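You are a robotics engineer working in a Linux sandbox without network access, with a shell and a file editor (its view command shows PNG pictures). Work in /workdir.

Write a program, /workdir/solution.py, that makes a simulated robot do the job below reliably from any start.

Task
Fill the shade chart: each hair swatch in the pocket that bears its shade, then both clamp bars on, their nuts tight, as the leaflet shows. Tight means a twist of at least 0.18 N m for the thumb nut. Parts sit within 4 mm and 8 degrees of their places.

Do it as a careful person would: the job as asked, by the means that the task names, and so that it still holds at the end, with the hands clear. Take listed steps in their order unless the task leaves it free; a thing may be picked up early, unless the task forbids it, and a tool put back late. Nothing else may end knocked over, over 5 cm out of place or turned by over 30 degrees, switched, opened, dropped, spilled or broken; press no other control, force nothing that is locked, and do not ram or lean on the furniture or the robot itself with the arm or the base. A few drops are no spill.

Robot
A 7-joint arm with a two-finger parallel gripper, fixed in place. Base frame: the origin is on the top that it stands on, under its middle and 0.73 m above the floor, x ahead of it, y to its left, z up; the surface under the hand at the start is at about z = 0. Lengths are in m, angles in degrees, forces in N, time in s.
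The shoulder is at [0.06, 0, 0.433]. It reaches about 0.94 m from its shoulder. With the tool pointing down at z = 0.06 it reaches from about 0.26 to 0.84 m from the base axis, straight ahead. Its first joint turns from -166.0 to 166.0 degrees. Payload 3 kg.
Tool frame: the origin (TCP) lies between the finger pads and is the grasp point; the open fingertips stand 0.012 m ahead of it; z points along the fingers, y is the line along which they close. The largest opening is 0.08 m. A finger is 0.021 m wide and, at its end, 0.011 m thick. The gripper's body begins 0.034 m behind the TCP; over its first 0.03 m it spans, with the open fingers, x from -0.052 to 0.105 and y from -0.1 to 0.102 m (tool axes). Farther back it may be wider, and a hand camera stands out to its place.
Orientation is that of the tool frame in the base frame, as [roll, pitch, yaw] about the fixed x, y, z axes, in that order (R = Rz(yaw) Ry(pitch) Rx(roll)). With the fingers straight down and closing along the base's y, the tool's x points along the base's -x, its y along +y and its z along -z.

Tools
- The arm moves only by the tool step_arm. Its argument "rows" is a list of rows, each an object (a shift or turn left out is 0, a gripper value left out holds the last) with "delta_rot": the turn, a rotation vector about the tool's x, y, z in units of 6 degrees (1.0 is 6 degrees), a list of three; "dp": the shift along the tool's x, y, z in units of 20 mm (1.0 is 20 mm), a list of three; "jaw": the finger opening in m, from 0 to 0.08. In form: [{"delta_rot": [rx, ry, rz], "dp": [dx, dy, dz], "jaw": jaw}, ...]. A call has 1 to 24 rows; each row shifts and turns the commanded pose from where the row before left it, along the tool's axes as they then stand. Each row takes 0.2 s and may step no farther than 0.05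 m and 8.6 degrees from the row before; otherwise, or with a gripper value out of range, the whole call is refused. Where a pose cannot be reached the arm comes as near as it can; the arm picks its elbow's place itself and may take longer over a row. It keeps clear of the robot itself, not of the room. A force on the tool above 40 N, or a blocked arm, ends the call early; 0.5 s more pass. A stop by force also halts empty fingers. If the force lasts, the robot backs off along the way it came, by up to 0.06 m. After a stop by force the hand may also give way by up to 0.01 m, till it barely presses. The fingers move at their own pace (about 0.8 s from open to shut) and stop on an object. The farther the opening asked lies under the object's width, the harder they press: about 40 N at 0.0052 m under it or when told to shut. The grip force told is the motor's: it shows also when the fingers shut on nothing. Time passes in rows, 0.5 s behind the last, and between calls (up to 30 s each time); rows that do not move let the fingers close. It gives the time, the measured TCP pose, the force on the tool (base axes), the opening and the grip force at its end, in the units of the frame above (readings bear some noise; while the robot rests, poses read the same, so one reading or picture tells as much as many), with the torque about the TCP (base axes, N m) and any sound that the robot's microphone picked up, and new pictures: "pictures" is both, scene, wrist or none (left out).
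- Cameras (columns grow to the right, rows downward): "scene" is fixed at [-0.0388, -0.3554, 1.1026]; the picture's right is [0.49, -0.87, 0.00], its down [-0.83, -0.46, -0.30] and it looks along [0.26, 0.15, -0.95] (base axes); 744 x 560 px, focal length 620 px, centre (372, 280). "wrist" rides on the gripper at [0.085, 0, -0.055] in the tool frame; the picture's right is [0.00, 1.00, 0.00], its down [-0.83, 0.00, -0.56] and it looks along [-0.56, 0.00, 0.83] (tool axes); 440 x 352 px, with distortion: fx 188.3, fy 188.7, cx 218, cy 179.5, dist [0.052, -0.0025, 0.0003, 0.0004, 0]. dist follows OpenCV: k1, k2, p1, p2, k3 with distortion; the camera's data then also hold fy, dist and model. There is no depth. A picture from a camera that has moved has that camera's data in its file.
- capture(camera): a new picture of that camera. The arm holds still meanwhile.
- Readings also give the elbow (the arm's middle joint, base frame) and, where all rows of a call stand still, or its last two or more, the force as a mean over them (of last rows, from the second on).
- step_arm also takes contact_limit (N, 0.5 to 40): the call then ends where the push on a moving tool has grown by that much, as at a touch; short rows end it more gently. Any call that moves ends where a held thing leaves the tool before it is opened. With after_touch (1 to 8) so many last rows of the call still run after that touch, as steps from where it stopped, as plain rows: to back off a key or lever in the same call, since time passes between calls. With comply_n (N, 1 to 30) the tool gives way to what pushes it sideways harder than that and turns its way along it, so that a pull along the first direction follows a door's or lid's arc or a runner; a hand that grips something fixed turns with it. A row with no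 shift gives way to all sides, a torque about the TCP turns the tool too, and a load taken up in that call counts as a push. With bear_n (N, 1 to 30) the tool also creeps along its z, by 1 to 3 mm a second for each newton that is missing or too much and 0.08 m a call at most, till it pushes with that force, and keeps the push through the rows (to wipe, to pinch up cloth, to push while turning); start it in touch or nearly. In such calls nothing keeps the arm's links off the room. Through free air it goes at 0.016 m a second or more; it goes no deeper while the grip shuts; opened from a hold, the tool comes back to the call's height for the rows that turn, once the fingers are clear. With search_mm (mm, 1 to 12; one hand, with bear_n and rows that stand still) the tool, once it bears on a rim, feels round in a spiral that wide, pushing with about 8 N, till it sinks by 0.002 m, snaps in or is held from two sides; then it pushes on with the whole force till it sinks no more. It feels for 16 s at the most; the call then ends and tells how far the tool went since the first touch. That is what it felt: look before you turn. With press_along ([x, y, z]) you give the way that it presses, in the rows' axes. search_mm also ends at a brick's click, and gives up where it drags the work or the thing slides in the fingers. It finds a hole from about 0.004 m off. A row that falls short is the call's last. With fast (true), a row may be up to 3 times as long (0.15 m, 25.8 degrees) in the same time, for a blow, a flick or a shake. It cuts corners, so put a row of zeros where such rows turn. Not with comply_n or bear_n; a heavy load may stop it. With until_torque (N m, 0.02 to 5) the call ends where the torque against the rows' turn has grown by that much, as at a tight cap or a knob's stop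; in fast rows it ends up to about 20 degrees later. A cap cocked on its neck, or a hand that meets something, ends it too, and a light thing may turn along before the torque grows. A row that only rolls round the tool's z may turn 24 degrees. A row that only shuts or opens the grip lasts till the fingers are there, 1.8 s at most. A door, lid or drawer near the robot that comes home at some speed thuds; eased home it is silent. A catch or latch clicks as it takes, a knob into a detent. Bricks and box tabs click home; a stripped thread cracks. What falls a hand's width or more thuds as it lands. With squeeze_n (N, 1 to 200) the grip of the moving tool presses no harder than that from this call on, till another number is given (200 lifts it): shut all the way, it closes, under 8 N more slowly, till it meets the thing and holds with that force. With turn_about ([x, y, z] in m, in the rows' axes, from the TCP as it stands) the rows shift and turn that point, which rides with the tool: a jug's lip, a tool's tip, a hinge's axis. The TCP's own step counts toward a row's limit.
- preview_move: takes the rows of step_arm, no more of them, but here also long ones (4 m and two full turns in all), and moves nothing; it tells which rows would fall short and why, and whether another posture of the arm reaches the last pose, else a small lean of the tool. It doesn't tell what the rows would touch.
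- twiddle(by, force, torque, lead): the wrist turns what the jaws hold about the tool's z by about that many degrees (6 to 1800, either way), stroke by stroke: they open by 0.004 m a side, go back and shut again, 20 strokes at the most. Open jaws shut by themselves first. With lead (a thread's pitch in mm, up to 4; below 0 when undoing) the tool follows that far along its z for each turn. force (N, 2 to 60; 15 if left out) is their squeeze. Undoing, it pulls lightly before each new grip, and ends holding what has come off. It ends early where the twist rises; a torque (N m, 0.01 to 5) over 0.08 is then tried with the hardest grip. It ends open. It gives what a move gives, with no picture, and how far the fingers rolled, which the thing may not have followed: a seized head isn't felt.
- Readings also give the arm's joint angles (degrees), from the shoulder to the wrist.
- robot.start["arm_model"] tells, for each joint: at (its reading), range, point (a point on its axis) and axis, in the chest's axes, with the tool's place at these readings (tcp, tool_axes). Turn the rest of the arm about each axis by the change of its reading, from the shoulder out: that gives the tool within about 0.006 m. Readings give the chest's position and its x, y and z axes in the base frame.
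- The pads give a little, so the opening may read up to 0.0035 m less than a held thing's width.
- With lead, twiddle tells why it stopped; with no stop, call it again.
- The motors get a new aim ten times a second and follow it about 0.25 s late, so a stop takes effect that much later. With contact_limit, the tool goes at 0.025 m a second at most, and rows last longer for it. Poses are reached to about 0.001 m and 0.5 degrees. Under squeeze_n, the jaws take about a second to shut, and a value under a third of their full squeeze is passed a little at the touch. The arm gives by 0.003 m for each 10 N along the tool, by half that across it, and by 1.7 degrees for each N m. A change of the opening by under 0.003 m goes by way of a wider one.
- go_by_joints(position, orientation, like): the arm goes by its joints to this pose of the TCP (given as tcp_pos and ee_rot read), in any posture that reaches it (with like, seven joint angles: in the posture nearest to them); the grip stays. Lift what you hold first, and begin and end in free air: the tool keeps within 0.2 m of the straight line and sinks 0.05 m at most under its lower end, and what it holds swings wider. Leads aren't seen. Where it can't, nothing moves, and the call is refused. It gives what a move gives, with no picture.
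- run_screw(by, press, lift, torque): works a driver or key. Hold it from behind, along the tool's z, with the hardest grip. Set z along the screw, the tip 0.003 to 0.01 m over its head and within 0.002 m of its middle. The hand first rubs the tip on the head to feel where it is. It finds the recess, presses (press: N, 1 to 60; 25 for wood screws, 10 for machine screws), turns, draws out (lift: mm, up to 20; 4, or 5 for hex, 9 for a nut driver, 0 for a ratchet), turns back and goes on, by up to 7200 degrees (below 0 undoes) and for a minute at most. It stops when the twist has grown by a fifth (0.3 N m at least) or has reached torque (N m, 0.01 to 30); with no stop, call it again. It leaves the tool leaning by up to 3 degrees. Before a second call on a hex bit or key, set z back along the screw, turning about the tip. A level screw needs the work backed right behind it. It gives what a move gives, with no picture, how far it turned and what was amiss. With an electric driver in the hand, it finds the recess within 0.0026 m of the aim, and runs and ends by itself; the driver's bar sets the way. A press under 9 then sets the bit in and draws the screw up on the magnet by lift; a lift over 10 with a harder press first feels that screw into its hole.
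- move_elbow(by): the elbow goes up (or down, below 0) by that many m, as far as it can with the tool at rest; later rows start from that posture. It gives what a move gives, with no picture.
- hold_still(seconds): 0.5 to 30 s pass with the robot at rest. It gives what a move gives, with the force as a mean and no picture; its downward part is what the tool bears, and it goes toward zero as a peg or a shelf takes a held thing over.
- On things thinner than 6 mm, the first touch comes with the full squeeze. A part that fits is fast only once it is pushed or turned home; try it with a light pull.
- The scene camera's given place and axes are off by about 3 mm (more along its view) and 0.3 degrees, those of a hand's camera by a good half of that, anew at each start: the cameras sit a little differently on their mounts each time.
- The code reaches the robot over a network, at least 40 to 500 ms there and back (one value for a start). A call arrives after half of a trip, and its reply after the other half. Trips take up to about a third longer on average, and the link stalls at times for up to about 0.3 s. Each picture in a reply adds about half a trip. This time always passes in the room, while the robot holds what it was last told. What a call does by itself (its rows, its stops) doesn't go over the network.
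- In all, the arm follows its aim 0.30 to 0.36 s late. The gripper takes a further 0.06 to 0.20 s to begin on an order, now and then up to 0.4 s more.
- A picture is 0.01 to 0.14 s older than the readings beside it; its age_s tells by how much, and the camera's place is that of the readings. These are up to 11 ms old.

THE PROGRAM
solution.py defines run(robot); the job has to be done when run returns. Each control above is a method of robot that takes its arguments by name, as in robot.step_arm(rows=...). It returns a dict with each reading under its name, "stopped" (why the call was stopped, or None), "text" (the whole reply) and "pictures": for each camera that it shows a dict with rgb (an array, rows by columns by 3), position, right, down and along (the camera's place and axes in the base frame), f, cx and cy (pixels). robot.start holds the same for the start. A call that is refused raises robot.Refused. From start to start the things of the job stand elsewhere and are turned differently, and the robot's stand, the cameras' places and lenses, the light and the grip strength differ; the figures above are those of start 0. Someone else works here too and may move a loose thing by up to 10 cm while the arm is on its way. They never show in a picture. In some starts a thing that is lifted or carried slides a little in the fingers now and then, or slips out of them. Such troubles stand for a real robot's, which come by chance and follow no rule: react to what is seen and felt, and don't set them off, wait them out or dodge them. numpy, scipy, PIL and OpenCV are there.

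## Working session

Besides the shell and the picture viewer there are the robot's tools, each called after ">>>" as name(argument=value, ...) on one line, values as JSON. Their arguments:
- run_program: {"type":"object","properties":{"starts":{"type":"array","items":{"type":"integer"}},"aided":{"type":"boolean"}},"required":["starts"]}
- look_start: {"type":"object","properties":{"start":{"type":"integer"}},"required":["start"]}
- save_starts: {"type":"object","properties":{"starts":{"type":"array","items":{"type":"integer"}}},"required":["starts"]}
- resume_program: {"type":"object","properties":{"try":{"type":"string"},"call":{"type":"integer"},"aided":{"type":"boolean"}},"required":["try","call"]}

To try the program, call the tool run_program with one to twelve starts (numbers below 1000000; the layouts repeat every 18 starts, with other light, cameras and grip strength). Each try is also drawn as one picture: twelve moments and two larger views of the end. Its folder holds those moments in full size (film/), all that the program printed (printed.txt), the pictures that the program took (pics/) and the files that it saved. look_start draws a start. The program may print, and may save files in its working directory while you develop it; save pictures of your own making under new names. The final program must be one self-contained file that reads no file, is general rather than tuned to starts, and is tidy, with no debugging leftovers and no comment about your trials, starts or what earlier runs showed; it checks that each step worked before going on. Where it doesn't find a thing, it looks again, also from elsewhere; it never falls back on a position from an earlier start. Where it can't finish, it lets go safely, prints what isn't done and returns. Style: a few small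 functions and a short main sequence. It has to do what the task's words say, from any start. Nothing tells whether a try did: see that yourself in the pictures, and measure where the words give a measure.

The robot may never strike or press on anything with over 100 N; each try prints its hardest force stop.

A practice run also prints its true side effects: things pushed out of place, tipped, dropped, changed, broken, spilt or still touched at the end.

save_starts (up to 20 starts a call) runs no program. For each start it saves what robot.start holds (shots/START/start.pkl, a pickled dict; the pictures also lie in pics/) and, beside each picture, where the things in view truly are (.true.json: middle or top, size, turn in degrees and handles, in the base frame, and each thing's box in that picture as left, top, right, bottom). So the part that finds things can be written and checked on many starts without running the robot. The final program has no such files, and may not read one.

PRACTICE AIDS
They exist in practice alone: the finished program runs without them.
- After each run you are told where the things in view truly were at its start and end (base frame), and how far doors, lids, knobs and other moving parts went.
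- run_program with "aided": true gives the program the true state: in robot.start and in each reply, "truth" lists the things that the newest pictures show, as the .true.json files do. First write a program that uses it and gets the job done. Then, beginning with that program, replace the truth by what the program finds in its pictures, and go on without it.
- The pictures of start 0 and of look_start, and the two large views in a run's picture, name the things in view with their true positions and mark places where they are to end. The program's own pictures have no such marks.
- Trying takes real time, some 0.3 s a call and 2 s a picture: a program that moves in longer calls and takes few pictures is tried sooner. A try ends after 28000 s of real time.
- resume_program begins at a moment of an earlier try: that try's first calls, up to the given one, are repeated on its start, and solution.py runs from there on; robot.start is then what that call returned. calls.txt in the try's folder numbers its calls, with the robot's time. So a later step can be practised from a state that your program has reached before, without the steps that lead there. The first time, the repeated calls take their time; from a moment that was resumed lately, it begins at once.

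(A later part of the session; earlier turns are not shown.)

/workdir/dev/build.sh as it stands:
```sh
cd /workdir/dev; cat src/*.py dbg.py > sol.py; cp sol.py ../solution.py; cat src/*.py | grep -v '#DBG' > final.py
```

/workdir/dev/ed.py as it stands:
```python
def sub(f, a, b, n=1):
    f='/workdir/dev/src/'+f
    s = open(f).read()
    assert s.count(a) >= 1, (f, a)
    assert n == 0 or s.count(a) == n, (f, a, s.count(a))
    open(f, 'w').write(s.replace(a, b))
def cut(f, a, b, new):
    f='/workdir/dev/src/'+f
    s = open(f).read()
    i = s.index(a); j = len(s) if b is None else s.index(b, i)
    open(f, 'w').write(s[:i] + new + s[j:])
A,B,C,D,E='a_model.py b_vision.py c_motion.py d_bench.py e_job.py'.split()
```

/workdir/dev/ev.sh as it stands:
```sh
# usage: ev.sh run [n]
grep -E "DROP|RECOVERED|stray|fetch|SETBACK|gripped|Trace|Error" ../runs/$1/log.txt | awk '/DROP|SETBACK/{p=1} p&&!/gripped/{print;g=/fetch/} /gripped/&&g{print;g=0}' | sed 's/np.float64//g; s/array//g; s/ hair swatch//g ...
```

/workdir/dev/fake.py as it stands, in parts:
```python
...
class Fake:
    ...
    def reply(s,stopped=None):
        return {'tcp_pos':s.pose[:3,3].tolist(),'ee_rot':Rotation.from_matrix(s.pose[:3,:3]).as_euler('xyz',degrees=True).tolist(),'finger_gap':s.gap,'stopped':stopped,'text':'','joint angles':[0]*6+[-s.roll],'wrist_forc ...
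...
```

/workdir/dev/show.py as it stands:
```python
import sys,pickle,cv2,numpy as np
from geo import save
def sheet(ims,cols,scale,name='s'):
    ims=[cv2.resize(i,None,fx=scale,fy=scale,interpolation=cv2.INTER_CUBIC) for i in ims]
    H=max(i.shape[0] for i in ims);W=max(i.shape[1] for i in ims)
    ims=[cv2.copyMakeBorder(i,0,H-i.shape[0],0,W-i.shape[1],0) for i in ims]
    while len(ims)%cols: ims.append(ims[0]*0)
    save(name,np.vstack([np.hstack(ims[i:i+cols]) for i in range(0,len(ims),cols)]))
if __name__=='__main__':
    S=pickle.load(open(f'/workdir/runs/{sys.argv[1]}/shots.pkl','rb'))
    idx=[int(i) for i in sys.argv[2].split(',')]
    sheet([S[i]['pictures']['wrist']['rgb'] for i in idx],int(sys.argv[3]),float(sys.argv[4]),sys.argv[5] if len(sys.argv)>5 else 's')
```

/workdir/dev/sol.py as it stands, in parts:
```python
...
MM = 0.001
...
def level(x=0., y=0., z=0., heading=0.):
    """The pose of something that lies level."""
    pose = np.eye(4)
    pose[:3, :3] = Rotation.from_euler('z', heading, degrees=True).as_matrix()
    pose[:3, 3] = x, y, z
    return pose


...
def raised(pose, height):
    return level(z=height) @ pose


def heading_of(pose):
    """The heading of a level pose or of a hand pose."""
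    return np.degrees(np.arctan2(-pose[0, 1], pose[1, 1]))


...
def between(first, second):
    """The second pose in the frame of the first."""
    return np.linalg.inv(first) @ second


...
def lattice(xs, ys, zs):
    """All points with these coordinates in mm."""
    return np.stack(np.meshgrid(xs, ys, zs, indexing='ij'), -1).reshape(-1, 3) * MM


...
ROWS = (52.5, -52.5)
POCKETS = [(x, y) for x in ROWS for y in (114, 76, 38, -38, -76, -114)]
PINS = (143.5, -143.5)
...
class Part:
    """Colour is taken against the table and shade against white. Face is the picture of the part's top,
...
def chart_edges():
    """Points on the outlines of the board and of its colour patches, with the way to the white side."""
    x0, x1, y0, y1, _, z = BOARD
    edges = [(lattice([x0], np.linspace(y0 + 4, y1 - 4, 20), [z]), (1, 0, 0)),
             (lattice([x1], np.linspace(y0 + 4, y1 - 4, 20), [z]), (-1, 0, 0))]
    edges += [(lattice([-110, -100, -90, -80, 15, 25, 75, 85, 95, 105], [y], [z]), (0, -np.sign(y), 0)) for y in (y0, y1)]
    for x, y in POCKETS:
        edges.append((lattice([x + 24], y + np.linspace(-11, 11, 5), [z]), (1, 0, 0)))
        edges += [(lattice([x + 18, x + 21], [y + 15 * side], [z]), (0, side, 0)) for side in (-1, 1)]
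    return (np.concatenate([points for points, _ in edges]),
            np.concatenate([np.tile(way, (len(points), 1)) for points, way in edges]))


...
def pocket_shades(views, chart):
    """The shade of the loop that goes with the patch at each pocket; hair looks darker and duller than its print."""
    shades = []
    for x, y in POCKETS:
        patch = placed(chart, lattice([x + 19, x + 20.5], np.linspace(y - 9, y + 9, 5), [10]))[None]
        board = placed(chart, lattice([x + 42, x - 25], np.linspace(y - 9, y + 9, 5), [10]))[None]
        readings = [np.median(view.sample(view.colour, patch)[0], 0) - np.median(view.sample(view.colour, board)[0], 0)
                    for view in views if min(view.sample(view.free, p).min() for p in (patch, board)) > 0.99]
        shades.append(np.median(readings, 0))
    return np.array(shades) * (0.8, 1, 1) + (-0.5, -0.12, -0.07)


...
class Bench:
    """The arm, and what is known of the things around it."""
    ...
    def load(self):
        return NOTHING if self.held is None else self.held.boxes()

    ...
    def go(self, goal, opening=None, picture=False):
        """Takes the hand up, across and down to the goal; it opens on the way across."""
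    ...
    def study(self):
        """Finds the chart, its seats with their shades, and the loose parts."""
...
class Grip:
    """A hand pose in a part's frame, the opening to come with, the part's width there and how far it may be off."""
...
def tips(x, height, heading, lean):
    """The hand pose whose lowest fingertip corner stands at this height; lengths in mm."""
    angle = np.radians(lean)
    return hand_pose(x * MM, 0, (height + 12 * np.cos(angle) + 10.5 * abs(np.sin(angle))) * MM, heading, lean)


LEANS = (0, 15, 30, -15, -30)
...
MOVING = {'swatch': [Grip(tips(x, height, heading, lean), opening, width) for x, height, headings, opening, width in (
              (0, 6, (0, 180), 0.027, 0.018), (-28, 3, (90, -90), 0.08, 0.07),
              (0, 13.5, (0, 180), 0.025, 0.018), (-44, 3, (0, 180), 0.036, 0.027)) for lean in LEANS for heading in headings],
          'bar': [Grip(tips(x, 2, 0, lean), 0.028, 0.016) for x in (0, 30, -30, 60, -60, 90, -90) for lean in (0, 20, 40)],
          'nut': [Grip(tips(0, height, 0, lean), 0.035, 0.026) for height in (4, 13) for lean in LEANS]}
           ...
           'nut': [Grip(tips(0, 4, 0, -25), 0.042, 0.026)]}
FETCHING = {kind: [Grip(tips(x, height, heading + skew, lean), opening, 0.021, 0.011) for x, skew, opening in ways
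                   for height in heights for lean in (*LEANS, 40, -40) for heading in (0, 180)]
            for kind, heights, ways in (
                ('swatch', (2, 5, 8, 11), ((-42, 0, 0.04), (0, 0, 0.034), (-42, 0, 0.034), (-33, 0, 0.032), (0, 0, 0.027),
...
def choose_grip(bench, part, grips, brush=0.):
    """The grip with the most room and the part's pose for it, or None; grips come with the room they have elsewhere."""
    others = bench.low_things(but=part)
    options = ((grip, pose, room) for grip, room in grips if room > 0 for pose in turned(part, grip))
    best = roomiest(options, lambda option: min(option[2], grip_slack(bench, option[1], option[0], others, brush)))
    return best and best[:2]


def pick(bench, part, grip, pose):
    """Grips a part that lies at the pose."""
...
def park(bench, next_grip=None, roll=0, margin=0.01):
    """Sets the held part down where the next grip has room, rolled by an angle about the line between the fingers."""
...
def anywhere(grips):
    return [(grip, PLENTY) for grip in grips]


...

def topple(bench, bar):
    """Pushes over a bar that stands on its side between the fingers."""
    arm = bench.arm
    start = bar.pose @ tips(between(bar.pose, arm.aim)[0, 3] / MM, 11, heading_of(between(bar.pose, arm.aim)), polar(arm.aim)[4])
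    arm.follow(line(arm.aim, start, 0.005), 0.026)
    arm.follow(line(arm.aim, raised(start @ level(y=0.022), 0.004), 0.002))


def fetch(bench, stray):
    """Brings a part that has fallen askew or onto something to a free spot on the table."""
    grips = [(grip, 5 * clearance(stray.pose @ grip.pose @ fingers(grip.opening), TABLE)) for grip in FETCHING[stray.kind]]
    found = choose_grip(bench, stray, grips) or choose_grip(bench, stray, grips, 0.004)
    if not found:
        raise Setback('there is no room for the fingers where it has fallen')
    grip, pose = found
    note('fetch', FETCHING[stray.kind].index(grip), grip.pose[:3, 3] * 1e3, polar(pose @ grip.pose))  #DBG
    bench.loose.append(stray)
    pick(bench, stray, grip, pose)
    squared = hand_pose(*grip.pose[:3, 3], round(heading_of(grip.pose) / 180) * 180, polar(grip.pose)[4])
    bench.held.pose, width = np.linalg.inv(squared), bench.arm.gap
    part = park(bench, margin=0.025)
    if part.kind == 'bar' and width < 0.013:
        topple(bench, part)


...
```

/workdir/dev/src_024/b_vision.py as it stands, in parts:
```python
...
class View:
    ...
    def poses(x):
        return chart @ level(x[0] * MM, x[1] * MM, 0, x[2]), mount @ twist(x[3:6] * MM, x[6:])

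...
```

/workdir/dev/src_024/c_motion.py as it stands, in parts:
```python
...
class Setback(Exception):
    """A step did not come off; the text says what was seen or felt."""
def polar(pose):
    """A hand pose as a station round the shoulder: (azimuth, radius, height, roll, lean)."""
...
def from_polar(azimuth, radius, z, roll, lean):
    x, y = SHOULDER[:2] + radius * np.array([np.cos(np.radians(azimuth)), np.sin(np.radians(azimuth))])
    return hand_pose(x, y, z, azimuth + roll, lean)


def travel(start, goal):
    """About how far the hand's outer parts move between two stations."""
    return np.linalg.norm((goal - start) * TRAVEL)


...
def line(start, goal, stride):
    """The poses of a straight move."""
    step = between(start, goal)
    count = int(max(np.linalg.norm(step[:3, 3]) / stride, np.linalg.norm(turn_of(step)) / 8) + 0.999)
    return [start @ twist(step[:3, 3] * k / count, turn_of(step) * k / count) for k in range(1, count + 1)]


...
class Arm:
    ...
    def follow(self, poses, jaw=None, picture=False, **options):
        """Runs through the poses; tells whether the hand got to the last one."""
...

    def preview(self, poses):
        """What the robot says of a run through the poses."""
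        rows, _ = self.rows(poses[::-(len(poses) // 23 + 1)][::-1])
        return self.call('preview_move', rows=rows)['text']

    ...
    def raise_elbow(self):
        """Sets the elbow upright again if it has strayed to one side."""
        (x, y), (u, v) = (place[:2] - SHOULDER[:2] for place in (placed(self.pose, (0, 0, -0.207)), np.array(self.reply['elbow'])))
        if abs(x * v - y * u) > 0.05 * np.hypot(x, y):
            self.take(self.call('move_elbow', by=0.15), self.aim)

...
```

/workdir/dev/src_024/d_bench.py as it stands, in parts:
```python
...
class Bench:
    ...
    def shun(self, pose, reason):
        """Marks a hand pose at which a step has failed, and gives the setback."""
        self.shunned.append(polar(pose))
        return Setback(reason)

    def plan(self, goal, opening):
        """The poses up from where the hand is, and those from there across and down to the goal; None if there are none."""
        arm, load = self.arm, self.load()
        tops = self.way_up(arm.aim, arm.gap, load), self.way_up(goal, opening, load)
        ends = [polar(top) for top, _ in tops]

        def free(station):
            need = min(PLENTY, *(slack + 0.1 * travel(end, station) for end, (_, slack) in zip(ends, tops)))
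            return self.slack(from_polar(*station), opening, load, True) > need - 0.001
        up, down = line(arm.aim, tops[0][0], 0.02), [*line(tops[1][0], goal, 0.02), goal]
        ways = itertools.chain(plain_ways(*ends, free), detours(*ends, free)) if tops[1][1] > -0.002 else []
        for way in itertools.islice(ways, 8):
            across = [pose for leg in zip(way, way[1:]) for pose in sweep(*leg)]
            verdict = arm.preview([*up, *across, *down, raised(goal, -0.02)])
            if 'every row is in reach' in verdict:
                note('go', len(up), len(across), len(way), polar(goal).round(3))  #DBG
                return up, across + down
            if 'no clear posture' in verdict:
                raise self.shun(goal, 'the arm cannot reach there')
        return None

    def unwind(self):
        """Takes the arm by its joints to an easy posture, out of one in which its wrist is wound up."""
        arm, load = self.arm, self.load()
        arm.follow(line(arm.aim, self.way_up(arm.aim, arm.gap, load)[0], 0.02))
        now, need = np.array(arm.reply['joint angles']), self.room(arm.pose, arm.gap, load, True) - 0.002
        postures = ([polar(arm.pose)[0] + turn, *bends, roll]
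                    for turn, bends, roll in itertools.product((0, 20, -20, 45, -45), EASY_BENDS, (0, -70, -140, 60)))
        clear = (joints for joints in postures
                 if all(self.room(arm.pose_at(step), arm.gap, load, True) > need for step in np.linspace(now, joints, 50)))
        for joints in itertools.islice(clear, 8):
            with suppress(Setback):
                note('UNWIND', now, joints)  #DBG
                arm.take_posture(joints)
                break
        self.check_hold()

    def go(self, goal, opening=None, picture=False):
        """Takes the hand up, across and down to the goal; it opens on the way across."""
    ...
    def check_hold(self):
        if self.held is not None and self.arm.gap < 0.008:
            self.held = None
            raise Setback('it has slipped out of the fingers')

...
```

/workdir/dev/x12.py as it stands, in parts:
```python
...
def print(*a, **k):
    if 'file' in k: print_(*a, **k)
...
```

```bash
cd /workdir/dev; cat > p6.py <<'EOF'
from ed import *
sub(C,"    def preview(self, poses):",'''    def retrace(self, poses):
        """Goes back to the first of the poses from where between them the hand has stopped."""
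        last = np.argmin([travel(polar(pose), polar(self.pose)) for pose in poses])
        self.follow([*line(self.aim, poses[last], 0.02), *poses[:last][::-1]])
        self.raise_elbow()

    def preview(self, poses):''')
sub(D,'''        self.check_hold()
        if not arrived:
            raise Setback(f'the arm did not get there: {arm.reply["stopped"]}')''','''        stopped = arm.reply['stopped']
        if not arrived:
            arm.retrace(on)
        self.check_hold()
        if not arrived:
            raise self.shun(goal, f'the arm did not get there ({stopped or "a joint is at its end"})')''')
sub(D,"up, down = line(arm.aim, tops[0][0], 0.02), [*line(tops[1][0], goal, 0.02), goal]","up, down = line(arm.aim, from_polar(*ends[0]), 0.02), [*line(from_polar(*ends[1]), goal, 0.02), goal]")
EOF
python p6.py; sh build.sh; cat > f.sh <<'EOF'
# usage: f.sh run from to [width]
awk -v a=$2 -v b=$3 '{n=substr($0,2,4)+0} n>=a&&n<=b' ../runs/$1/log.txt | grep -v "\] go " | sed 's/np.float64//g; s/array//g; s/ hair swatch//g; s/  */ /g' | cut -c1-${4:-170}
EOF
sh f.sh 024_start41 140 272; sh f.sh 024_start41 830 960
```

```text
[ 153 332.4] stray swatch 3 0.676 [371.93 78.32 12.34] -25.5332 ('gold', ([-53.8, 0.5]), (175.5))
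[ 162 351.9] stray swatch 3 0.7629 [373.5 83.68 8.66] -17.2464 ('gold', ([-53.4, -5.1]), (-176.2))
[ 162 351.9] fetch 44 [-42. 0. 25.31] [ 19.74 0.29 0.03 -36.98 7.15]
[ 168 365.5] gripped 0.0
[ 169 367.2] SETBACK in recover swatch 3 the fingers closed to 0 mm
[ 195 408.9] RECOVERED swatch 3 (0, ('gold', ([-55.3, 0.9]), (177.1)))
[ 195 408.9] ===== swatch 4
[ 199 438.4] seen swatch [ 185.13 -325.74] -0.0 0.9884 ('cream', ([-0.9, -0.3]), (1.0))
[ 199 438.4] move swatch 10 True
[ 205 452.0] gripped 0.0687
[ 211 469.2] seen swatch [ 120. -371.07] -79.375 0.9696 ('cream', ([0.4, 0.1]), (2.6))
[ 211 469.2] grip 0 20.0 0.013 0.03
[ 217 478.5] gripped 0.0169
[ 217 478.5] slide -0.9 ('cream', ([0.6, 0.1]), (0.2))
[ 219 484.2] carried 0.0169 0.9854 0.9854
[ 222 490.2] lowered [-1.15 0.68 4.2 ] [0.8, 1.0, 0.5]
[ 223 507.6] felt [-2.03 2.14 4. ] None
[ 223 507.6] SETBACK swatch 4 it did not go in
[ 223 507.6] RECOVER swatch 4 1
[ 239 541.2] RECOVERED swatch 4 (2, ('cream', ([-0.1, -0.8]), (-0.5)))
[ 239 541.2] ===== swatch 5
[ 242 565.0] seen swatch [ 304.97 -528.17] -40.75 0.8115 ('grey', ([0.1, 1.4]), (-2.8))
[ 242 565.0] grip 0 20.0 0.013 0.03
[ 248 574.5] gripped 0.0171
[ 248 574.5] slide 1.7 ('grey', ([ 0.1, -0.4]), (-2.8))
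[ 250 580.0] carried 0.0171 0.9695 0.9695
[ 253 586.0] lowered [ 0.93 0.04 -0.2 ] [-0.6, 0.4, 5.1]
[ 256 590.7] sits 0.829 0.829
[ 256 590.7] ===== swatch 6
[ 258 595.0] seen swatch [417.32 222.37] -10.0 0.9781 ('orange', ([-1.1, -1.4]), (-1.0))
[ 258 595.0] grip 0 20.0 0.013 0.03
[ 264 604.5] gripped 0.0171
[ 264 604.5] slide 1.6 ('orange', ([-0.2, -0.3]), (-0.2))
[ 266 610.6] carried 0.0171 0.9885 0.9885
[ 269 616.4] lowered [0.74 0.41 4.5 ] [0.6, -0.6, 0.5]
[ 270 622.7] felt [ 0.49 -0.45 4.1 ] stopped in row 4: it sank and bears again, or is held from t
[ 270 622.7] SETBACK swatch 6 it did not go in
[ 270 622.7] RECOVER swatch 6 1
[ 833 1802.6] stray far bar 0.8672 [ 369.35 -182.33 25.95] 115.2131 ('clamp bar', ([-0.9, -0.3]), (179.2))
[ 839 1816.1] stray far bar 0.9235 [ 369.45 -183.08 25.88] 115.2595 ('clamp bar', ([-0.2, -0.5]), (179.3))
[ 839 1816.1] fetch 16 [ 0. 0. 18.31] [-30.8 0.36 0.04 -33.94 21.6 ]
[ 845 1831.7] gripped 0.0115
[ 864 1870.2] RECOVERED far bar (0, ('clamp bar', ([ 1.5, -1.2]), (-0.5)))
[ 864 1870.2] ===== near bar
[ 866 1879.3] seen bar [359.53 128.03] -12.65 0.9654 ('clamp bar', ([0.5, 0.1]), (0.4))
[ 866 1879.3] grip 13 20.0 0.09 0.028
[ 872 1888.4] gripped 0.0149
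[ 872 1888.4] slide -1.2 ('clamp bar', ([ 0.5, -0. ]), (0.5))
[ 874 1893.9] carried 0.0149 0.8474 0.8474
[ 876 1899.4] lowered [-0.37 0.64 -0.2 ] [2.0, -1.5, 5.2]
[ 879 1906.0] ends [[1.0, 0.0], [1.0, 0.0]]
[ 879 1906.0] ===== far bar
[ 884 1915.5] SETBACK far bar it does not lie where it was seen
[ 884 1915.5] RECOVER far bar 2
[ 908 1963.4] stray far bar 0.6703 [ 366.63 -335.35 2.42] -17.4316 ('clamp bar', ([-17.7, -1.6]), (-0.4))
[ 912 1974.0] stray far bar 0.8742 [ 384.42 -339.43 3.96] -17.3457 ('clamp bar', ([ 0.5, -0.3]), (-0.3))
[ 912 1974.0] fetch 0 [ 0. 0. 13.] [-46.32 0.47 0.02 28.97 -1.6 ]
[ 918 1988.7] gripped 0.0112
[ 936 2021.8] RECOVERED far bar (0, ('clamp bar', ([-2.5, -1.6]), (-0.0)))
[ 936 2021.8] ===== far bar
[ 942 2041.8] SETBACK far bar it does not lie where it was seen
[ 942 2041.8] RECOVER far bar 3
[ 954 2062.0] RECOVERED far bar (0, ('clamp bar', ([-2.5, -1.6]), (-0.0)))
[ 954 2062.0] ===== far bar
[ 960 2080.7] SETBACK far bar it does not lie where it was seen
[ 960 2080.7] RECOVER far bar 4
[ 960 2080.7] Traceback (most recent call last):
[ 960 2080.7] END real 1982.2658 cpu 397.5823
```

```bash
cd /workdir/dev; python lg.py 024_start41 calls 217 224 | cut -c1-260;  python lg.py 024_start41 calls 266 271 | cut -c1-260; grep -h "chart\|lowered\|felt" ../runs/024_start41/log.txt | cut -c1-90 | head -30; grep -c felt ../runs/02[34]*/log.txt | tr '\n' ' ' | sed 's/..\/runs\///g; s/\/log.txt//g'; python lg.py 024_start41 219,266 2 2
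```

```text
217 478.5 step_arm 2 {'squeeze_n': 200, 'pictures': 'wrist'} [0.1235, -0.3838, 0.0205] [-179.7, -20.1, 100.1] [-0.9, 0.5, 0.2] [0.04, -0.02, 0.03] 0.0169 30.1  ['mean force: [0.04, 0.01, 0.4]']
219 484.2 step_arm 19 {'pictures': 'wrist'} [0.3699, -0.1451, 0.0531] [-179.6, -20.3, 169.0] [-0.5, 0.0, 0.4] [0.02, 0.02, -0.02] 0.0169 30.0  []
220 485.6 step_arm 2 {} [0.3666, -0.1419, 0.0548] [-179.6, -20.3, 169.1] [0.3, -1.3, -0.6] [0.0, 0.0, -0.03] 0.0169 29.9  []
221 486.8 step_arm 2 {} [0.3665, -0.1419, 0.0548] [-179.6, -20.4, 169.0] [-0.2, 0.3, -0.2] [-0.01, -0.01, -0.01] 0.0169 30.4  []
222 490.2 step_arm 13 {'contact_limit': 10} [0.3656, -0.1417, 0.0347] [-179.6, -20.6, 169.1] [0.8, 1.0, 0.5] [-0.01, -0.01, -0.01] 0.0169 29.8 stopped in row 13: the force on the tool changed by as much  []
223 507.6 step_arm 4 {'bear_n': 10, 'search_mm': 4} [0.365, -0.1401, 0.0345] [-179.1, -21.2, 172.3] [-6.0, -12.3, 7.5] [-0.18, 0.2, 0.21] 0.0169 29.8  ['mean force: [0.41, -1.42, 7.7]', 'the tool went since the first touch: [-0.0005, 0.0016, -0.0004]']
266 610.6 step_arm 22 {'pictures': 'wrist'} [0.3475, -0.2159, 0.0525] [179.9, -20.1, 169.2] [0.7, -0.3, -0.8] [-0.01, -0.03, -0.03] 0.0171 29.9  []
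267 611.9 step_arm 2 {} [0.3505, -0.2173, 0.0535] [179.9, -20.1, 169.2] [0.6, 0.0, 0.4] [-0.02, 0.01, 0.0] 0.0171 30.0  []
268 613.1 step_arm 2 {} [0.3503, -0.216, 0.0537] [179.9, -20.1, 169.2] [0.9, 0.4, -0.5] [0.02, -0.01, 0.02] 0.0171 29.5  []
269 616.4 step_arm 13 {'contact_limit': 10} [0.3512, -0.2166, 0.0339] [179.8, -20.3, 169.7] [0.6, -0.6, 0.5] [-0.01, 0.09, 0.13] 0.0171 29.9 stopped in row 13: the force on the tool changed by as much  []
270 622.7 step_arm 4 {'bear_n': 10, 'search_mm': 4} [0.3508, -0.2174, 0.0335] [179.7, -20.3, 170.2] [0.5, 0.9, 0.5] [0.06, 0.05, 0.04] 0.0171 29.7 stopped in row 4: it sank and bears again, or is held from t ['mean force: [-0.48, 0.73, 7.38]', 'the tool went s
[  25   46.5] chart [308.17 -93.19] -10.4194 0.9012 6
[ 115  250.6] lowered [-0.63  0.33  5.3 ] [0.5, -0.2, 0.0]
[ 116  256.3] felt [ 1.55  0.63 -0.1 ] stopped in row 4: it sank and bears again, or is he
[ 222  490.2] lowered [-1.15  0.68  4.2 ] [0.8, 1.0, 0.5]
[ 223  507.6] felt [-2.03  2.14  4.  ] None
[ 253  586.0] lowered [ 0.93  0.04 -0.2 ] [-0.6, 0.4, 5.1]
[ 269  616.4] lowered [0.74 0.41 4.5 ] [0.6, -0.6, 0.5]
[ 270  622.7] felt [ 0.49 -0.45  4.1 ] stopped in row 4: it sank and bears again, or is he
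[ 300  690.9] lowered [ 0.41  0.46 -0.1 ] [-0.2, -2.6, 8.4]
[ 352  796.1] lowered [ 1.67 -0.54  5.9 ] [0.4, 0.2, 1.1]
[ 353  801.4] felt [ 0.73 -0.4   0.  ] stopped in row 4: it sank and bears again, or is he
[ 370  832.4] lowered [ 0.39 -0.5  -0.  ] [-1.4, 3.0, 4.9]
[ 386  859.9] lowered [ 0.59 -0.39  0.1 ] [2.3, 2.9, 0.7]
[ 504 1104.2] lowered [ 0.83 -0.08 -0.1 ] [-0.1, 0.2, -0.1]
[ 519 1132.6] lowered [0.3  1.88 6.2 ] [-0.6, 0.1, 0.1]
[ 520 1136.3] felt [1.48 0.47 0.  ] stopped in row 4: it sank and bears again, or is held 
[ 682 1468.1] lowered [0.95 0.42 0.2 ] [-2.7, -3.1, 1.5]
[ 698 1497.6] lowered [0.48 0.21 0.4 ] [2.9, -1.4, 0.7]
[ 740 1601.0] lowered [-1.05 -1.74  6.  ] [0.1, -0.6, 1.3]
[ 741 1608.3] felt [ 1.48  1.06 -0.1 ] stopped in row 4: it sank and bears again, or is he
[ 781 1702.3] lowered [-1.01 -0.18  5.2 ] [0.6, 0.2, -1.0]
[ 782 1708.0] felt [ 1.51  0.49 -0.4 ] stopped in row 4: it sank and bears again, or is he
[ 876 1899.4] lowered [-0.37  0.64 -0.2 ] [2.0, -1.5, 5.2]
023_start18:2 023_start25:1 023_start27:4 023_start28:0 023_start29:3 023_start30:5 023_start31:1 023_start32:2 023_start33:0 023_start35:4 023_start37:0 023_start38:0 024_start28:3 024_start39:6 024_start40:3 024_start41:7 024_start42:6 024_start44:3 024_start45:0 024_start52:4 
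```

View /workdir/dev/s1.png

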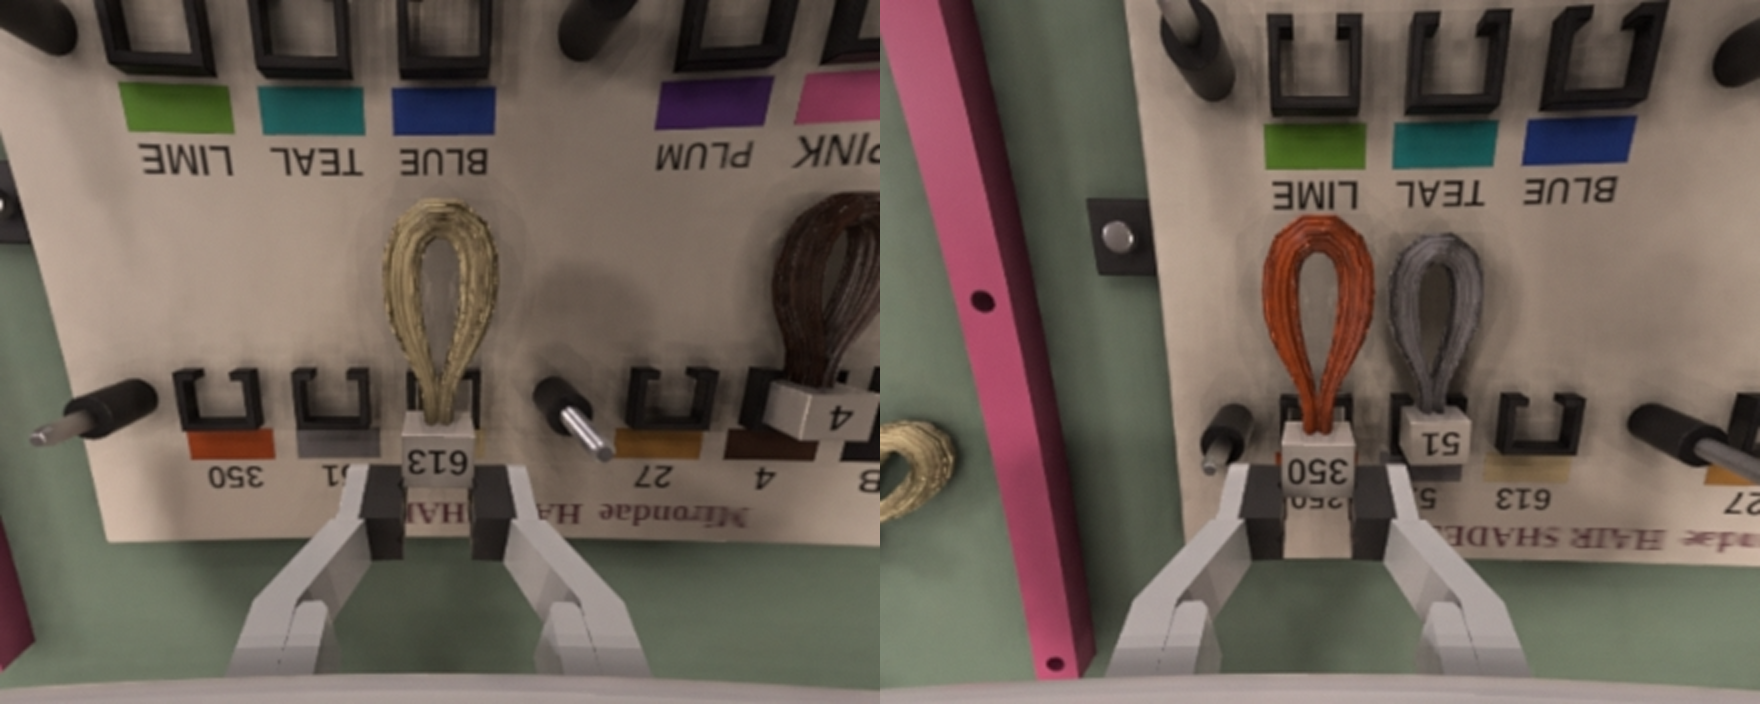

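```bash
cd /workdir/dev; python - <<'EOF'
import glob,re,numpy as np
for f in sorted(glob.glob('../runs/02[034]_*/log.txt')):
    L=open(f).read().split('\n');out=[];low=[]
    for i,l in enumerate(L):
        if '=====' in l: cur=l.split('===== ')[1]
        if '] felt' in l or '] lowered' in l:
            v=np.array(l.split('[')[2].split(']')[0].split(),float)
            if 'felt' in l: out.append(f"{cur.replace('swatch ','').replace(' ','')}({v[0]:.1f},{v[1]:.1f}{'!' if v[2]>2 and 'nut' not in cur else ''})")
            elif v[2]<1.2 and 'swatch' in cur: low.append(v[:2])
    if low: print(f[8:19],np.mean(low,0).round(1),' '.join(out))
EOF
```

```text
020_start18 [0.5 0. ] 
020_start19 [0.7 0.1] 
020_start20 [ 1.1 -0.2] 5(1.0,-0.2)
020_start21 [0.4 0.1] 10(1.4,-0.4) 12(1.1,0.5)
020_start22 [ 0.6 -0. ] 8(0.8,0.2) 10(0.4,0.0) nearnut(-0.7,0.1)
020_start23 [1.2 0.1] 4(1.0,-0.0) 5(1.8,-0.5) 7(1.5,-0.1) 10(1.5,-0.3) nearnut(0.2,0.1)
020_start24 [0.8 0.1] 5(1.9,0.3)
020_start26 [ 0.4 -0. ] 
020_start28 [ 0.8 -0.1] 
020_start34 [ 0.7 -0. ] 3(1.8,0.1)
023_start18 [ 0.6 -0.2] 2(0.7,-0.2) 9(1.5,0.4)
023_start25 [0.5 0.2] 1(4.0,0.8)
023_start27 [0.8 0. ] 1(1.8,0.2) 2(1.3,-0.2) 5(2.4,0.4) 12(2.6,-0.0)
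023_start28 [0.5 0.1] 
023_start29 [0.8 0. ] 5(2.0,0.3) 7(2.8,-0.2) farnut(0.2,-0.1)
023_start30 [0.8 0.2] 2(0.4,-0.2) 4(0.6,-0.1) 6(1.4,0.7) 9(1.2,-0.9) farnut(-0.1,0.2)
023_start31 [0.6 0.1] nearnut(0.8,-0.1)
023_start32 [ 0.7 -0.1] 7(1.6,-0.5) 12(0.9,0.6)
023_start33 [0.5 0. ] 
023_start35 [0.7 0. ] 3(2.9,-0.4) 6(1.5,0.4) 11(0.7,1.1) 12(0.5,0.1)
023_start37 [ 0.6 -0.2] 
023_start38 [ 0.8 -0.1] 
024_start28 [0.4 0.2] 1(0.5,0.1) 5(0.7,0.1) 12(1.6,0.2)
024_start39 [0.6 0.1] 3(1.0,0.5) 1(5.2,0.4) 4(0.4,0.3) 8(1.0,-0.4) 10(1.1,-0.1) farnut(-0.3,0.2)
024_start40 [ 0.6 -0.1] 3(1.1,-0.1) 7(1.5,0.3) 8(0.8,-0.1)
024_start41 [0.7 0. ] 2(1.6,0.6) 4(-2.0,2.1!) 6(0.5,-0.5!) 3(0.7,-0.4) 10(1.5,0.5) 12(1.5,1.1) 7(1.5,0.5)
024_start42 [0.8 0. ] 4(0.8,0.3) 1(2.0,-0.3) 7(0.8,0.1) 8(0.7,-0.5) 12(1.2,0.1) farnut(0.0,-0.3)
024_start44 [0.6 0. ] 7(2.6,0.0) 9(3.9,-0.2) 12(2.0,0.4)
024_start45 [0.5 0.1] 
024_start52 [ 0.4 -0.2] 1(1.1,-0.3) 6(2.2,0.9) 9(0.8,0.2) 12(0.8,0.5)
```

```bash
cd /workdir/dev; python - <<'EOF'
from lg import *
from sol import *
E=[]
for d in sorted(glob.glob('../runs/023_*')):
    D=pickle.load(open(d+'/log.pkl','rb'));c=D['bench']['chart'];T={}
    for n,name,k,r in D['log']:
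        for t in r.get('truth') or []:
            if 'swatch' in t['name'] and abs(t['centre'][2]-.019)<.001: T[t['name']]=t
    e=[]
    for t in T.values():
        p=between(c,level(*t['centre'][:2],0,t['yaw']+90)@level(.028))[:2,3]*1e3
        g=min((p-q for q in POCKETS),key=np.linalg.norm);e.append(g)
    e=np.array(e);print(d[8:],e.mean(0).round(2),e.std(0).round(2),e.min(0).round(1),e.max(0).round(1));E+=list(e)
print(np.mean(E,0),t)
EOF
```

```text
023_start18 [ 0.43 -0.16] [0.34 0.43] [-0.2 -0.8] [0.9 0.7]
023_start25 [0.64 0.05] [0.5  0.47] [-0.3 -0.6] [1.4 1. ]
023_start27 [0.49 0.13] [0.28 0.3 ] [ 0.  -0.3] [0.9 0.6]
023_start28 [0.28 0.06] [0.3  0.26] [-0.1 -0.4] [0.8 0.4]
023_start29 [0.4 0.1] [0.24 0.47] [-0.  -0.9] [0.8 0.9]
023_start30 [ 0.63 -0.01] [0.32 0.48] [ 0.2 -0.9] [1.4 0.8]
023_start31 [0.39 0.2 ] [0.24 0.34] [ 0.1 -0.4] [0.8 0.6]
023_start32 [ 0.25 -0.24] [0.25 0.38] [-0.2 -0.7] [0.8 0.4]
023_start33 [0.33 0.05] [0.2  0.35] [-0.  -0.6] [0.7 0.6]
023_start35 [0.46 0.05] [0.24 0.55] [ 0.  -0.7] [1.  0.9]
023_start37 [0.41 0.04] [0.27 0.33] [ 0.  -0.6] [0.8 0.6]
023_start38 [ 0.31 -0.06] [0.31 0.34] [-0.2 -0.8] [0.8 0.4]
[0.42 0.02] {'name': 'green hair swatch', 'centre': [0.209, -0.191, 0.019], 'size': [0.028, 0.07, 0.018], 'yaw': -100.0, 'tilt': 0, 'foot_top_z': [0.01, 0.028]}
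```

```bash
cd /workdir/dev; cat > p7.py <<'EOF'
from ed import *
sub(A,"POCKETS = [(x, y) for x in ROWS","POCKETS = [(x + 0.4, y) for x in ROWS")
sub(B,"lattice([x + 24], y","lattice([x + 23.6], y")
sub(B,"lattice([x + 19, x + 20.5], np","lattice([x + 18.6, x + 20.1], np")
cut(E,"def topple(","def fetch(",'''def topple(bench, bar):
    """Rolls over a bar that stands on its side between the fingers: one pad pushes it and draws its face up."""
    arm = bench.arm
    hold = between(bar.pose, arm.aim)
    touch = bar.pose @ level(y=0.013) @ tips(hold[0, 3] / MM, 10, heading_of(hold), polar(arm.aim)[4])
    arm.follow(line(arm.aim, raised(arm.aim, touch[2, 3] - arm.aim[2, 3]), 0.005))
    arm.grip(0.04)
    over = level(*0.025 * bar.pose[:2, 1], 0.013) @ touch
    arm.follow(line(arm.aim, touch, 0.004) + line(touch, over, 0.002))


''')
sub(E,'''FETCHING = {kind: [Grip(tips(x, height, heading + skew, lean), opening, 0.021, 0.011) for x, skew, opening in ways
                   for height in heights for lean in (*LEANS, 40, -40) for heading in (0, 180)]''','''FETCHING = {kind: [Grip(tips(x, height, heading + skew, lean), opening, 0.021, 0.011)
                   for height, (x, skew, opening) in sorted(itertools.product(heights, ways), key=lambda way: way[0] + abs(way[1][1]) / 5)
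                   for lean in (*LEANS, 40, -40) for heading in (0, 180)]''')
EOF
python p7.py; sh build.sh; cat > x14.py <<'EOF'


def _run(robot):
    bench = Bench(robot); arm = bench.arm
    bench.study()
    def state(p):
        arm.grip(arm.gap, picture=True)
        t = min((t for t in arm.reply['truth'] if 'bar' in t['name']), key=lambda t: np.linalg.norm(t['centre'][:2] - p.pose[:2, 3]))
        return t, Part('bar', level(*t['centre'][:2], 0, t['yaw']))
    bar = min((p for p in bench.loose if p.kind == 'bar'), key=lambda p: p.pose[1, 3])
    pick(bench, bar, *choose_grip(bench, bar, anywhere(MOVING['bar'])))
    bar = park(bench, margin=0.03)
    for k in range(10):
        t, now = state(bar); print(k, t['centre'], t['yaw'], t['tilt'], end=' | ')
        bench.loose.remove(bar); bar = now; bench.loose.append(bar)
        found = choose_grip(bench, bar, anywhere(MOVING['bar']))
        if not found: break
        grip, pose = found
        bench.go(pose @ grip.pose, 0.028)
        if t['centre'][2] > 0.007:
            print('topple'); bar.pose = pose; topple(bench, bar)
        else:
            h, push, rise = [(8, .03, .016), (9, .045, .016), (6, .04, .02), (10, .03, .014)][k % 4]; print('raise', h, push, rise)
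            s = (-1) ** k
            hold = between(pose, arm.aim)
            touch = pose @ level(y=0.011 * s) @ tips(hold[0, 3] / MM, h, heading_of(hold), polar(arm.aim)[4])
            arm.follow(line(arm.aim, raised(arm.aim, touch[2, 3] - arm.aim[2, 3]), 0.005)); arm.grip(0.04)
            arm.follow(line(arm.aim, touch, 0.004) + line(touch, level(*s * push * pose[:2, 1], rise) @ touch, 0.002))
        arm.follow(line(arm.aim, raised(arm.aim, .04), .02))
EOF
cat sol.py x14.py > ../solution.py
```

```text
(no output)
```

>>> run_program(starts=[41], aided=true)

```text
start 41: the program ran to its end; ended at 229 s after 121 calls; force stops 0; side effects: none; picture: runs/027_start41/film.png
truly, at the start (base frame, m): black hair swatch middle [0.43, 0.132, 0.009], turned -114.0 degrees; brown hair swatch middle [0.326, -0.375, 0.009], turned -104.0 degrees; gold hair swatch middle [0.252, 0.259, 0.009], turned -110.0 degrees; cream hair swatch middle [0.158, -0.325, 0.009], turned -91.0 degrees; grey hair swatch middle [0.282, -0.512, 0.009], turned -128.0 degrees; orange hair swatch middle [0.391, 0.228, 0.009], turned -99.0 degrees; red hair swatch middle [0.049, -0.448, 0.009], turned -90.0 degrees; pink hair swatch middle [0.306, 0.159, 0.009], turned -114.0 degrees; purple hair swatch middle [0.378, -0.468, 0.009], turned -121.0 degrees; blue hair swatch middle [0.481, 0.255, 0.009], turned -102.0 degrees; green hair swatch middle [0.191, -0.432, 0.009], turned -111.0 degrees; clamp bar middle [0.358, 0.119, 0.006], turned -10.0 degrees; clamp bar middle [0.28, -0.31, 0.006], turned -10.0 degrees; thumb nut middle [0.534, 0.142, 0.009], turned -100.0 degrees; thumb nut middle [0.438, -0.435, 0.009], turned -112.0 degrees; leaflet middle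 [0.593, -0.145, 0.133], turned -100.0 degrees
truly, at the end (base frame, m): black hair swatch middle [0.43, 0.132, 0.009], turned -114.0 degrees; brown hair swatch middle [0.326, -0.375, 0.009], turned -104.0 degrees; gold hair swatch middle [0.252, 0.259, 0.009], turned -110.0 degrees; cream hair swatch middle [0.158, -0.325, 0.009], turned -91.0 degrees; grey hair swatch middle [0.282, -0.512, 0.009], turned -128.0 degrees; red hair swatch middle [0.049, -0.448, 0.009], turned -90.0 degrees; pink hair swatch middle [0.306, 0.159, 0.009], turned -114.0 degrees; purple hair swatch middle [0.378, -0.468, 0.009], turned -121.0 degrees; blue hair swatch middle [0.481, 0.255, 0.009], turned -102.0 degrees; green hair swatch middle [0.191, -0.432, 0.009], turned -111.0 degrees; clamp bar middle [0.358, 0.119, 0.006], turned -10.0 degrees; clamp bar middle [0.034, -0.303, 0.006], turned -126.0 degrees; thumb nut middle [0.534, 0.142, 0.009], turned -100.0 degrees; thumb nut middle [0.438, -0.435, 0.009], turned -112.0 degrees
0 [0.028, -0.298, 0.006] -126.0 0 | raise 8 0.03 0.016
1 [0.032, -0.3, 0.006] -126.0 0 | raise 9 0.045 0.016
2 [0.027, -0.297, 0.006] -126.0 0 | raise 6 0.04 0.02
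3 [0.036, -0.303, 0.006] -126.0 0 | raise 10 0.03 0.014
4 [0.035, -0.303, 0.006] -126.0 0 | raise 8 0.03 0.016
5 [0.039, -0.306, 0.006] -126.0 0 | raise 9 0.045 0.016
6 [0.033, -0.301, 0.006] -126.0 0 | raise 6 0.04 0.02
7 [0.039, -0.306, 0.006] -126.0 0 | raise 10 0.03 0.014
8 [0.037, -0.304, 0.006] -126.0 0 | raise 8 0.03 0.016
9 [0.041, -0.308, 0.006] -126.0 0 | raise 9 0.045 0.016
```

```bash
cd /workdir; sh dev/build.sh; wc -l dev/src/* dev/final.py; cat dev/src/a_model.py
```

```text
   178 dev/src/a_model.py
   515 dev/src/b_vision.py
   196 dev/src/c_motion.py
   234 dev/src/d_bench.py
   449 dev/src/e_job.py
  1549 dev/final.py
  3121 total
"""Fills the hair shade chart: twelve swatches, two clamp bars, two thumb nuts.

Poses are 4 x 4 matrices in the base frame, lengths are in m and angles in degrees. A part's own
frame stands on its underside: in the middle of a swatch's tag with the loop along -x, in the
middle of a bar with x along it, on the axis of a nut. The chart's frame stands on the table
between its two rows, with x away from the robot.
"""
import itertools
from contextlib import suppress
from dataclasses import dataclass, replace
from functools import partial

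import cv2
import numpy as np
from scipy.ndimage import gaussian_filter, gaussian_filter1d, map_coordinates, maximum_filter
from scipy.optimize import least_squares
from scipy.spatial import Delaunay
from scipy.spatial.transform import Rotation

MM = 0.001


# ---------------------------------------------------------------- poses and boxes

def level(x=0., y=0., z=0., heading=0.):
    """The pose of something that lies level."""
    pose = np.eye(4)
    pose[:3, :3] = Rotation.from_euler('z', heading, degrees=True).as_matrix()
    pose[:3, 3] = x, y, z
    return pose


def twist(shift=(0, 0, 0), turn=(0, 0, 0)):
    """The pose made by a shift and a rotation vector."""
    pose = level(*shift)
    pose[:3, :3] = Rotation.from_rotvec(turn, degrees=True).as_matrix()
    return pose


def hand_pose(x, y, z, heading, lean=0.):
    """Fingers down, the camera looking along the heading, the wrist leaning that way too."""
    return level(x, y, z, heading) @ twist(turn=(0, 180 + lean, 0))


def raised(pose, height):
    return level(z=height) @ pose


def heading_of(pose):
    """The heading of a level pose or of a hand pose."""
    return np.degrees(np.arctan2(-pose[0, 1], pose[1, 1]))


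def turn_of(pose):
    return Rotation.from_matrix(pose[:3, :3]).as_rotvec(degrees=True)


def between(first, second):
    """The second pose in the frame of the first."""
    return np.linalg.inv(first) @ second


def apart(first, second):
    return np.linalg.norm(first[:2, 3] - second[:2, 3])


def wrapped(angle):
    return (angle + 180) % 360 - 180


def placed(pose, points):
    return np.asarray(points) @ pose[:3, :3].T + pose[:3, 3]


def lattice(xs, ys, zs):
    """All points with these coordinates in mm."""
    return np.stack(np.meshgrid(xs, ys, zs, indexing='ij'), -1).reshape(-1, 3) * MM


def boxes(*spans):
    """Boxes from (x0, x1, y0, y1, z0, z1) in mm, each as the map of the unit cube onto it."""
    ends = np.reshape(spans, (-1, 3, 2)) * MM
    return np.array([level(*e.mean(1)) @ np.diag([*np.ptp(e, axis=1) / 2, 1]) for e in ends])


def corners(box):
    return placed(box, list(itertools.product((-1, 1), repeat=3)))


def clearance(first, second):
    """The least gap between two sets of boxes, by separating axes; below 0 they overlap."""
    first, second = first.reshape(-1, 4, 4), second.reshape(-1, 4, 4)
    radius = [np.linalg.norm(b[:, :3, :3], axis=(1, 2)) for b in (first, second)]
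    offset = first[:, None, :3, 3] - second[None, :, :3, 3]
    i, j = np.nonzero(np.linalg.norm(offset, axis=2) < radius[0][:, None] + radius[1] + 0.05)
    if not len(i):
        return 0.05
    a, b = first[i, :3, :3].swapaxes(1, 2), second[j, :3, :3].swapaxes(1, 2)
    axes = np.concatenate([a, b, np.cross(a[:, :, None], b[:, None]).reshape(-1, 9, 3)], 1)
    axes /= np.linalg.norm(axes, axis=2, keepdims=True) + 1e-15
    reach = np.abs(axes @ np.concatenate([a, b], 1).swapaxes(1, 2)).sum(2)
    gaps = np.abs(axes @ offset[i, j, :, None])[..., 0] - reach
    return np.where(reach > 1e-4, gaps, -1).max(1).min()


# ---------------------------------------------------------------- the things of the job

ROWS = (52.5, -52.5)
POCKETS = [(x + 0.4, y) for x in ROWS for y in (114, 76, 38, -38, -76, -114)]
PINS = (143.5, -143.5)
BOARD = (-128.6, 109.8, -164, 164, 0, 10)
CHART = boxes(BOARD, (-21, 1, -185, 185, 0, 5),
              *[(x - 10, x + 10, -127, 127, 10, 16) for x in ROWS],
              *[(x - 6.5, x + 6.5, y - 6.5, y + 6.5, 10, 29) for x in ROWS for y in (0, *PINS)],
              *[(x - 3, x + 3, y - 3, y + 3, 29, 43 if y else 53) for x in ROWS for y in (0, *PINS)])
LEAFLET = np.concatenate([twist(turn=(0, lean, 0)) @ boxes((-3, 3, -212, 212, 0, length))
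                          for lean, length in ((20, 283), (30, 310), (90, 195))])
SHAPES = {'swatch': boxes((-7, 7, -9, 9, 0, 18), (-25, -7, -7, 7, 0, 13), (-63, -25, -13, 13, 0, 14)),
          'bar': boxes((-153, 153, -8, 8, 0, 12)),
          'nut': boxes((-13, 13, -13, 13, 0, 18))}

TABLE = boxes((-900, 900, -900, 900, -50, 0))
CLUTTER = boxes((-900, 900, -900, 900, -50, 22))
NOTHING = np.zeros((0, 4, 4))

SHOULDER = np.array([0.06, 0., 0.433])
MID_ROLL, ROLL_RANGE = 45, 153
STAND = boxes((-200, 145, -130, 220, 70, 100), (-100, 135, -95, 95, 100, 500),
              (-200, -120, 90, 170, 100, 1100))
HAND = np.concatenate([boxes((-24, 24, -102, 102, -60, -35), (-34, 34, -102, 102, -160, -60),
                             (-55, 55, -55, 55, -300, -105), (30, 85, -7, 7, -105, -62)),
                       twist((0.085, 0, -0.055), (0, -34, 0)) @ boxes((-13, 13, -13, 13, -25, 1))])


def forearm(pose):
    """The box round the forearm, which bulges to the left, when the hand is at this pose and the elbow is up."""
    back = placed(pose, (0, 0, -0.207))
    x, y, z = back - SHOULDER
    slope = np.arccos(min((np.linalg.norm([x, y, z]) - 0.04) / 0.72, 1)) - np.arctan2(z, np.hypot(x, y))
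    frame = level(*back, np.degrees(np.arctan2(y, x))) @ twist(turn=(0, np.degrees(slope), 0))
    side = np.cross(frame[:3, 0], pose[:3, 2])
    toward = np.cross(side, pose[:3, 2]) / (np.linalg.norm(side) + 1e-9)
    return level(*0.088 * toward) @ frame @ boxes((-260, 55, -75, 150, -60, 60))


def fingers(opening):
    inner = opening / MM / 2
    return boxes(*[(-10.5, 10.5, *sorted((side * inner, side * (inner + thick))), *reach)
                   for side in (-1, 1) for thick, reach in ((13, (-4, 12)), (25, (-34, -4)))])


@dataclass(eq=False)
class Part:
    """Colour is taken against the table and shade against white. Face is the picture of the part's top,
    quarters are the quarter turns that would set it upright."""
    kind: str
    pose: np.ndarray
    score: float = 0.
    colour: np.ndarray = None
    shade: np.ndarray = None
    face: np.ndarray = None
    quarters: int = 0

    def boxes(self):
        return self.pose @ SHAPES[self.kind]


@dataclass(eq=False)
class Seat(Part):
    """The place on the chart for a part of this kind and shade."""
    name: str = ''
    setbacks: int = 0


def solids(parts):
    return np.concatenate([NOTHING, *(part.boxes() for part in parts)])
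```

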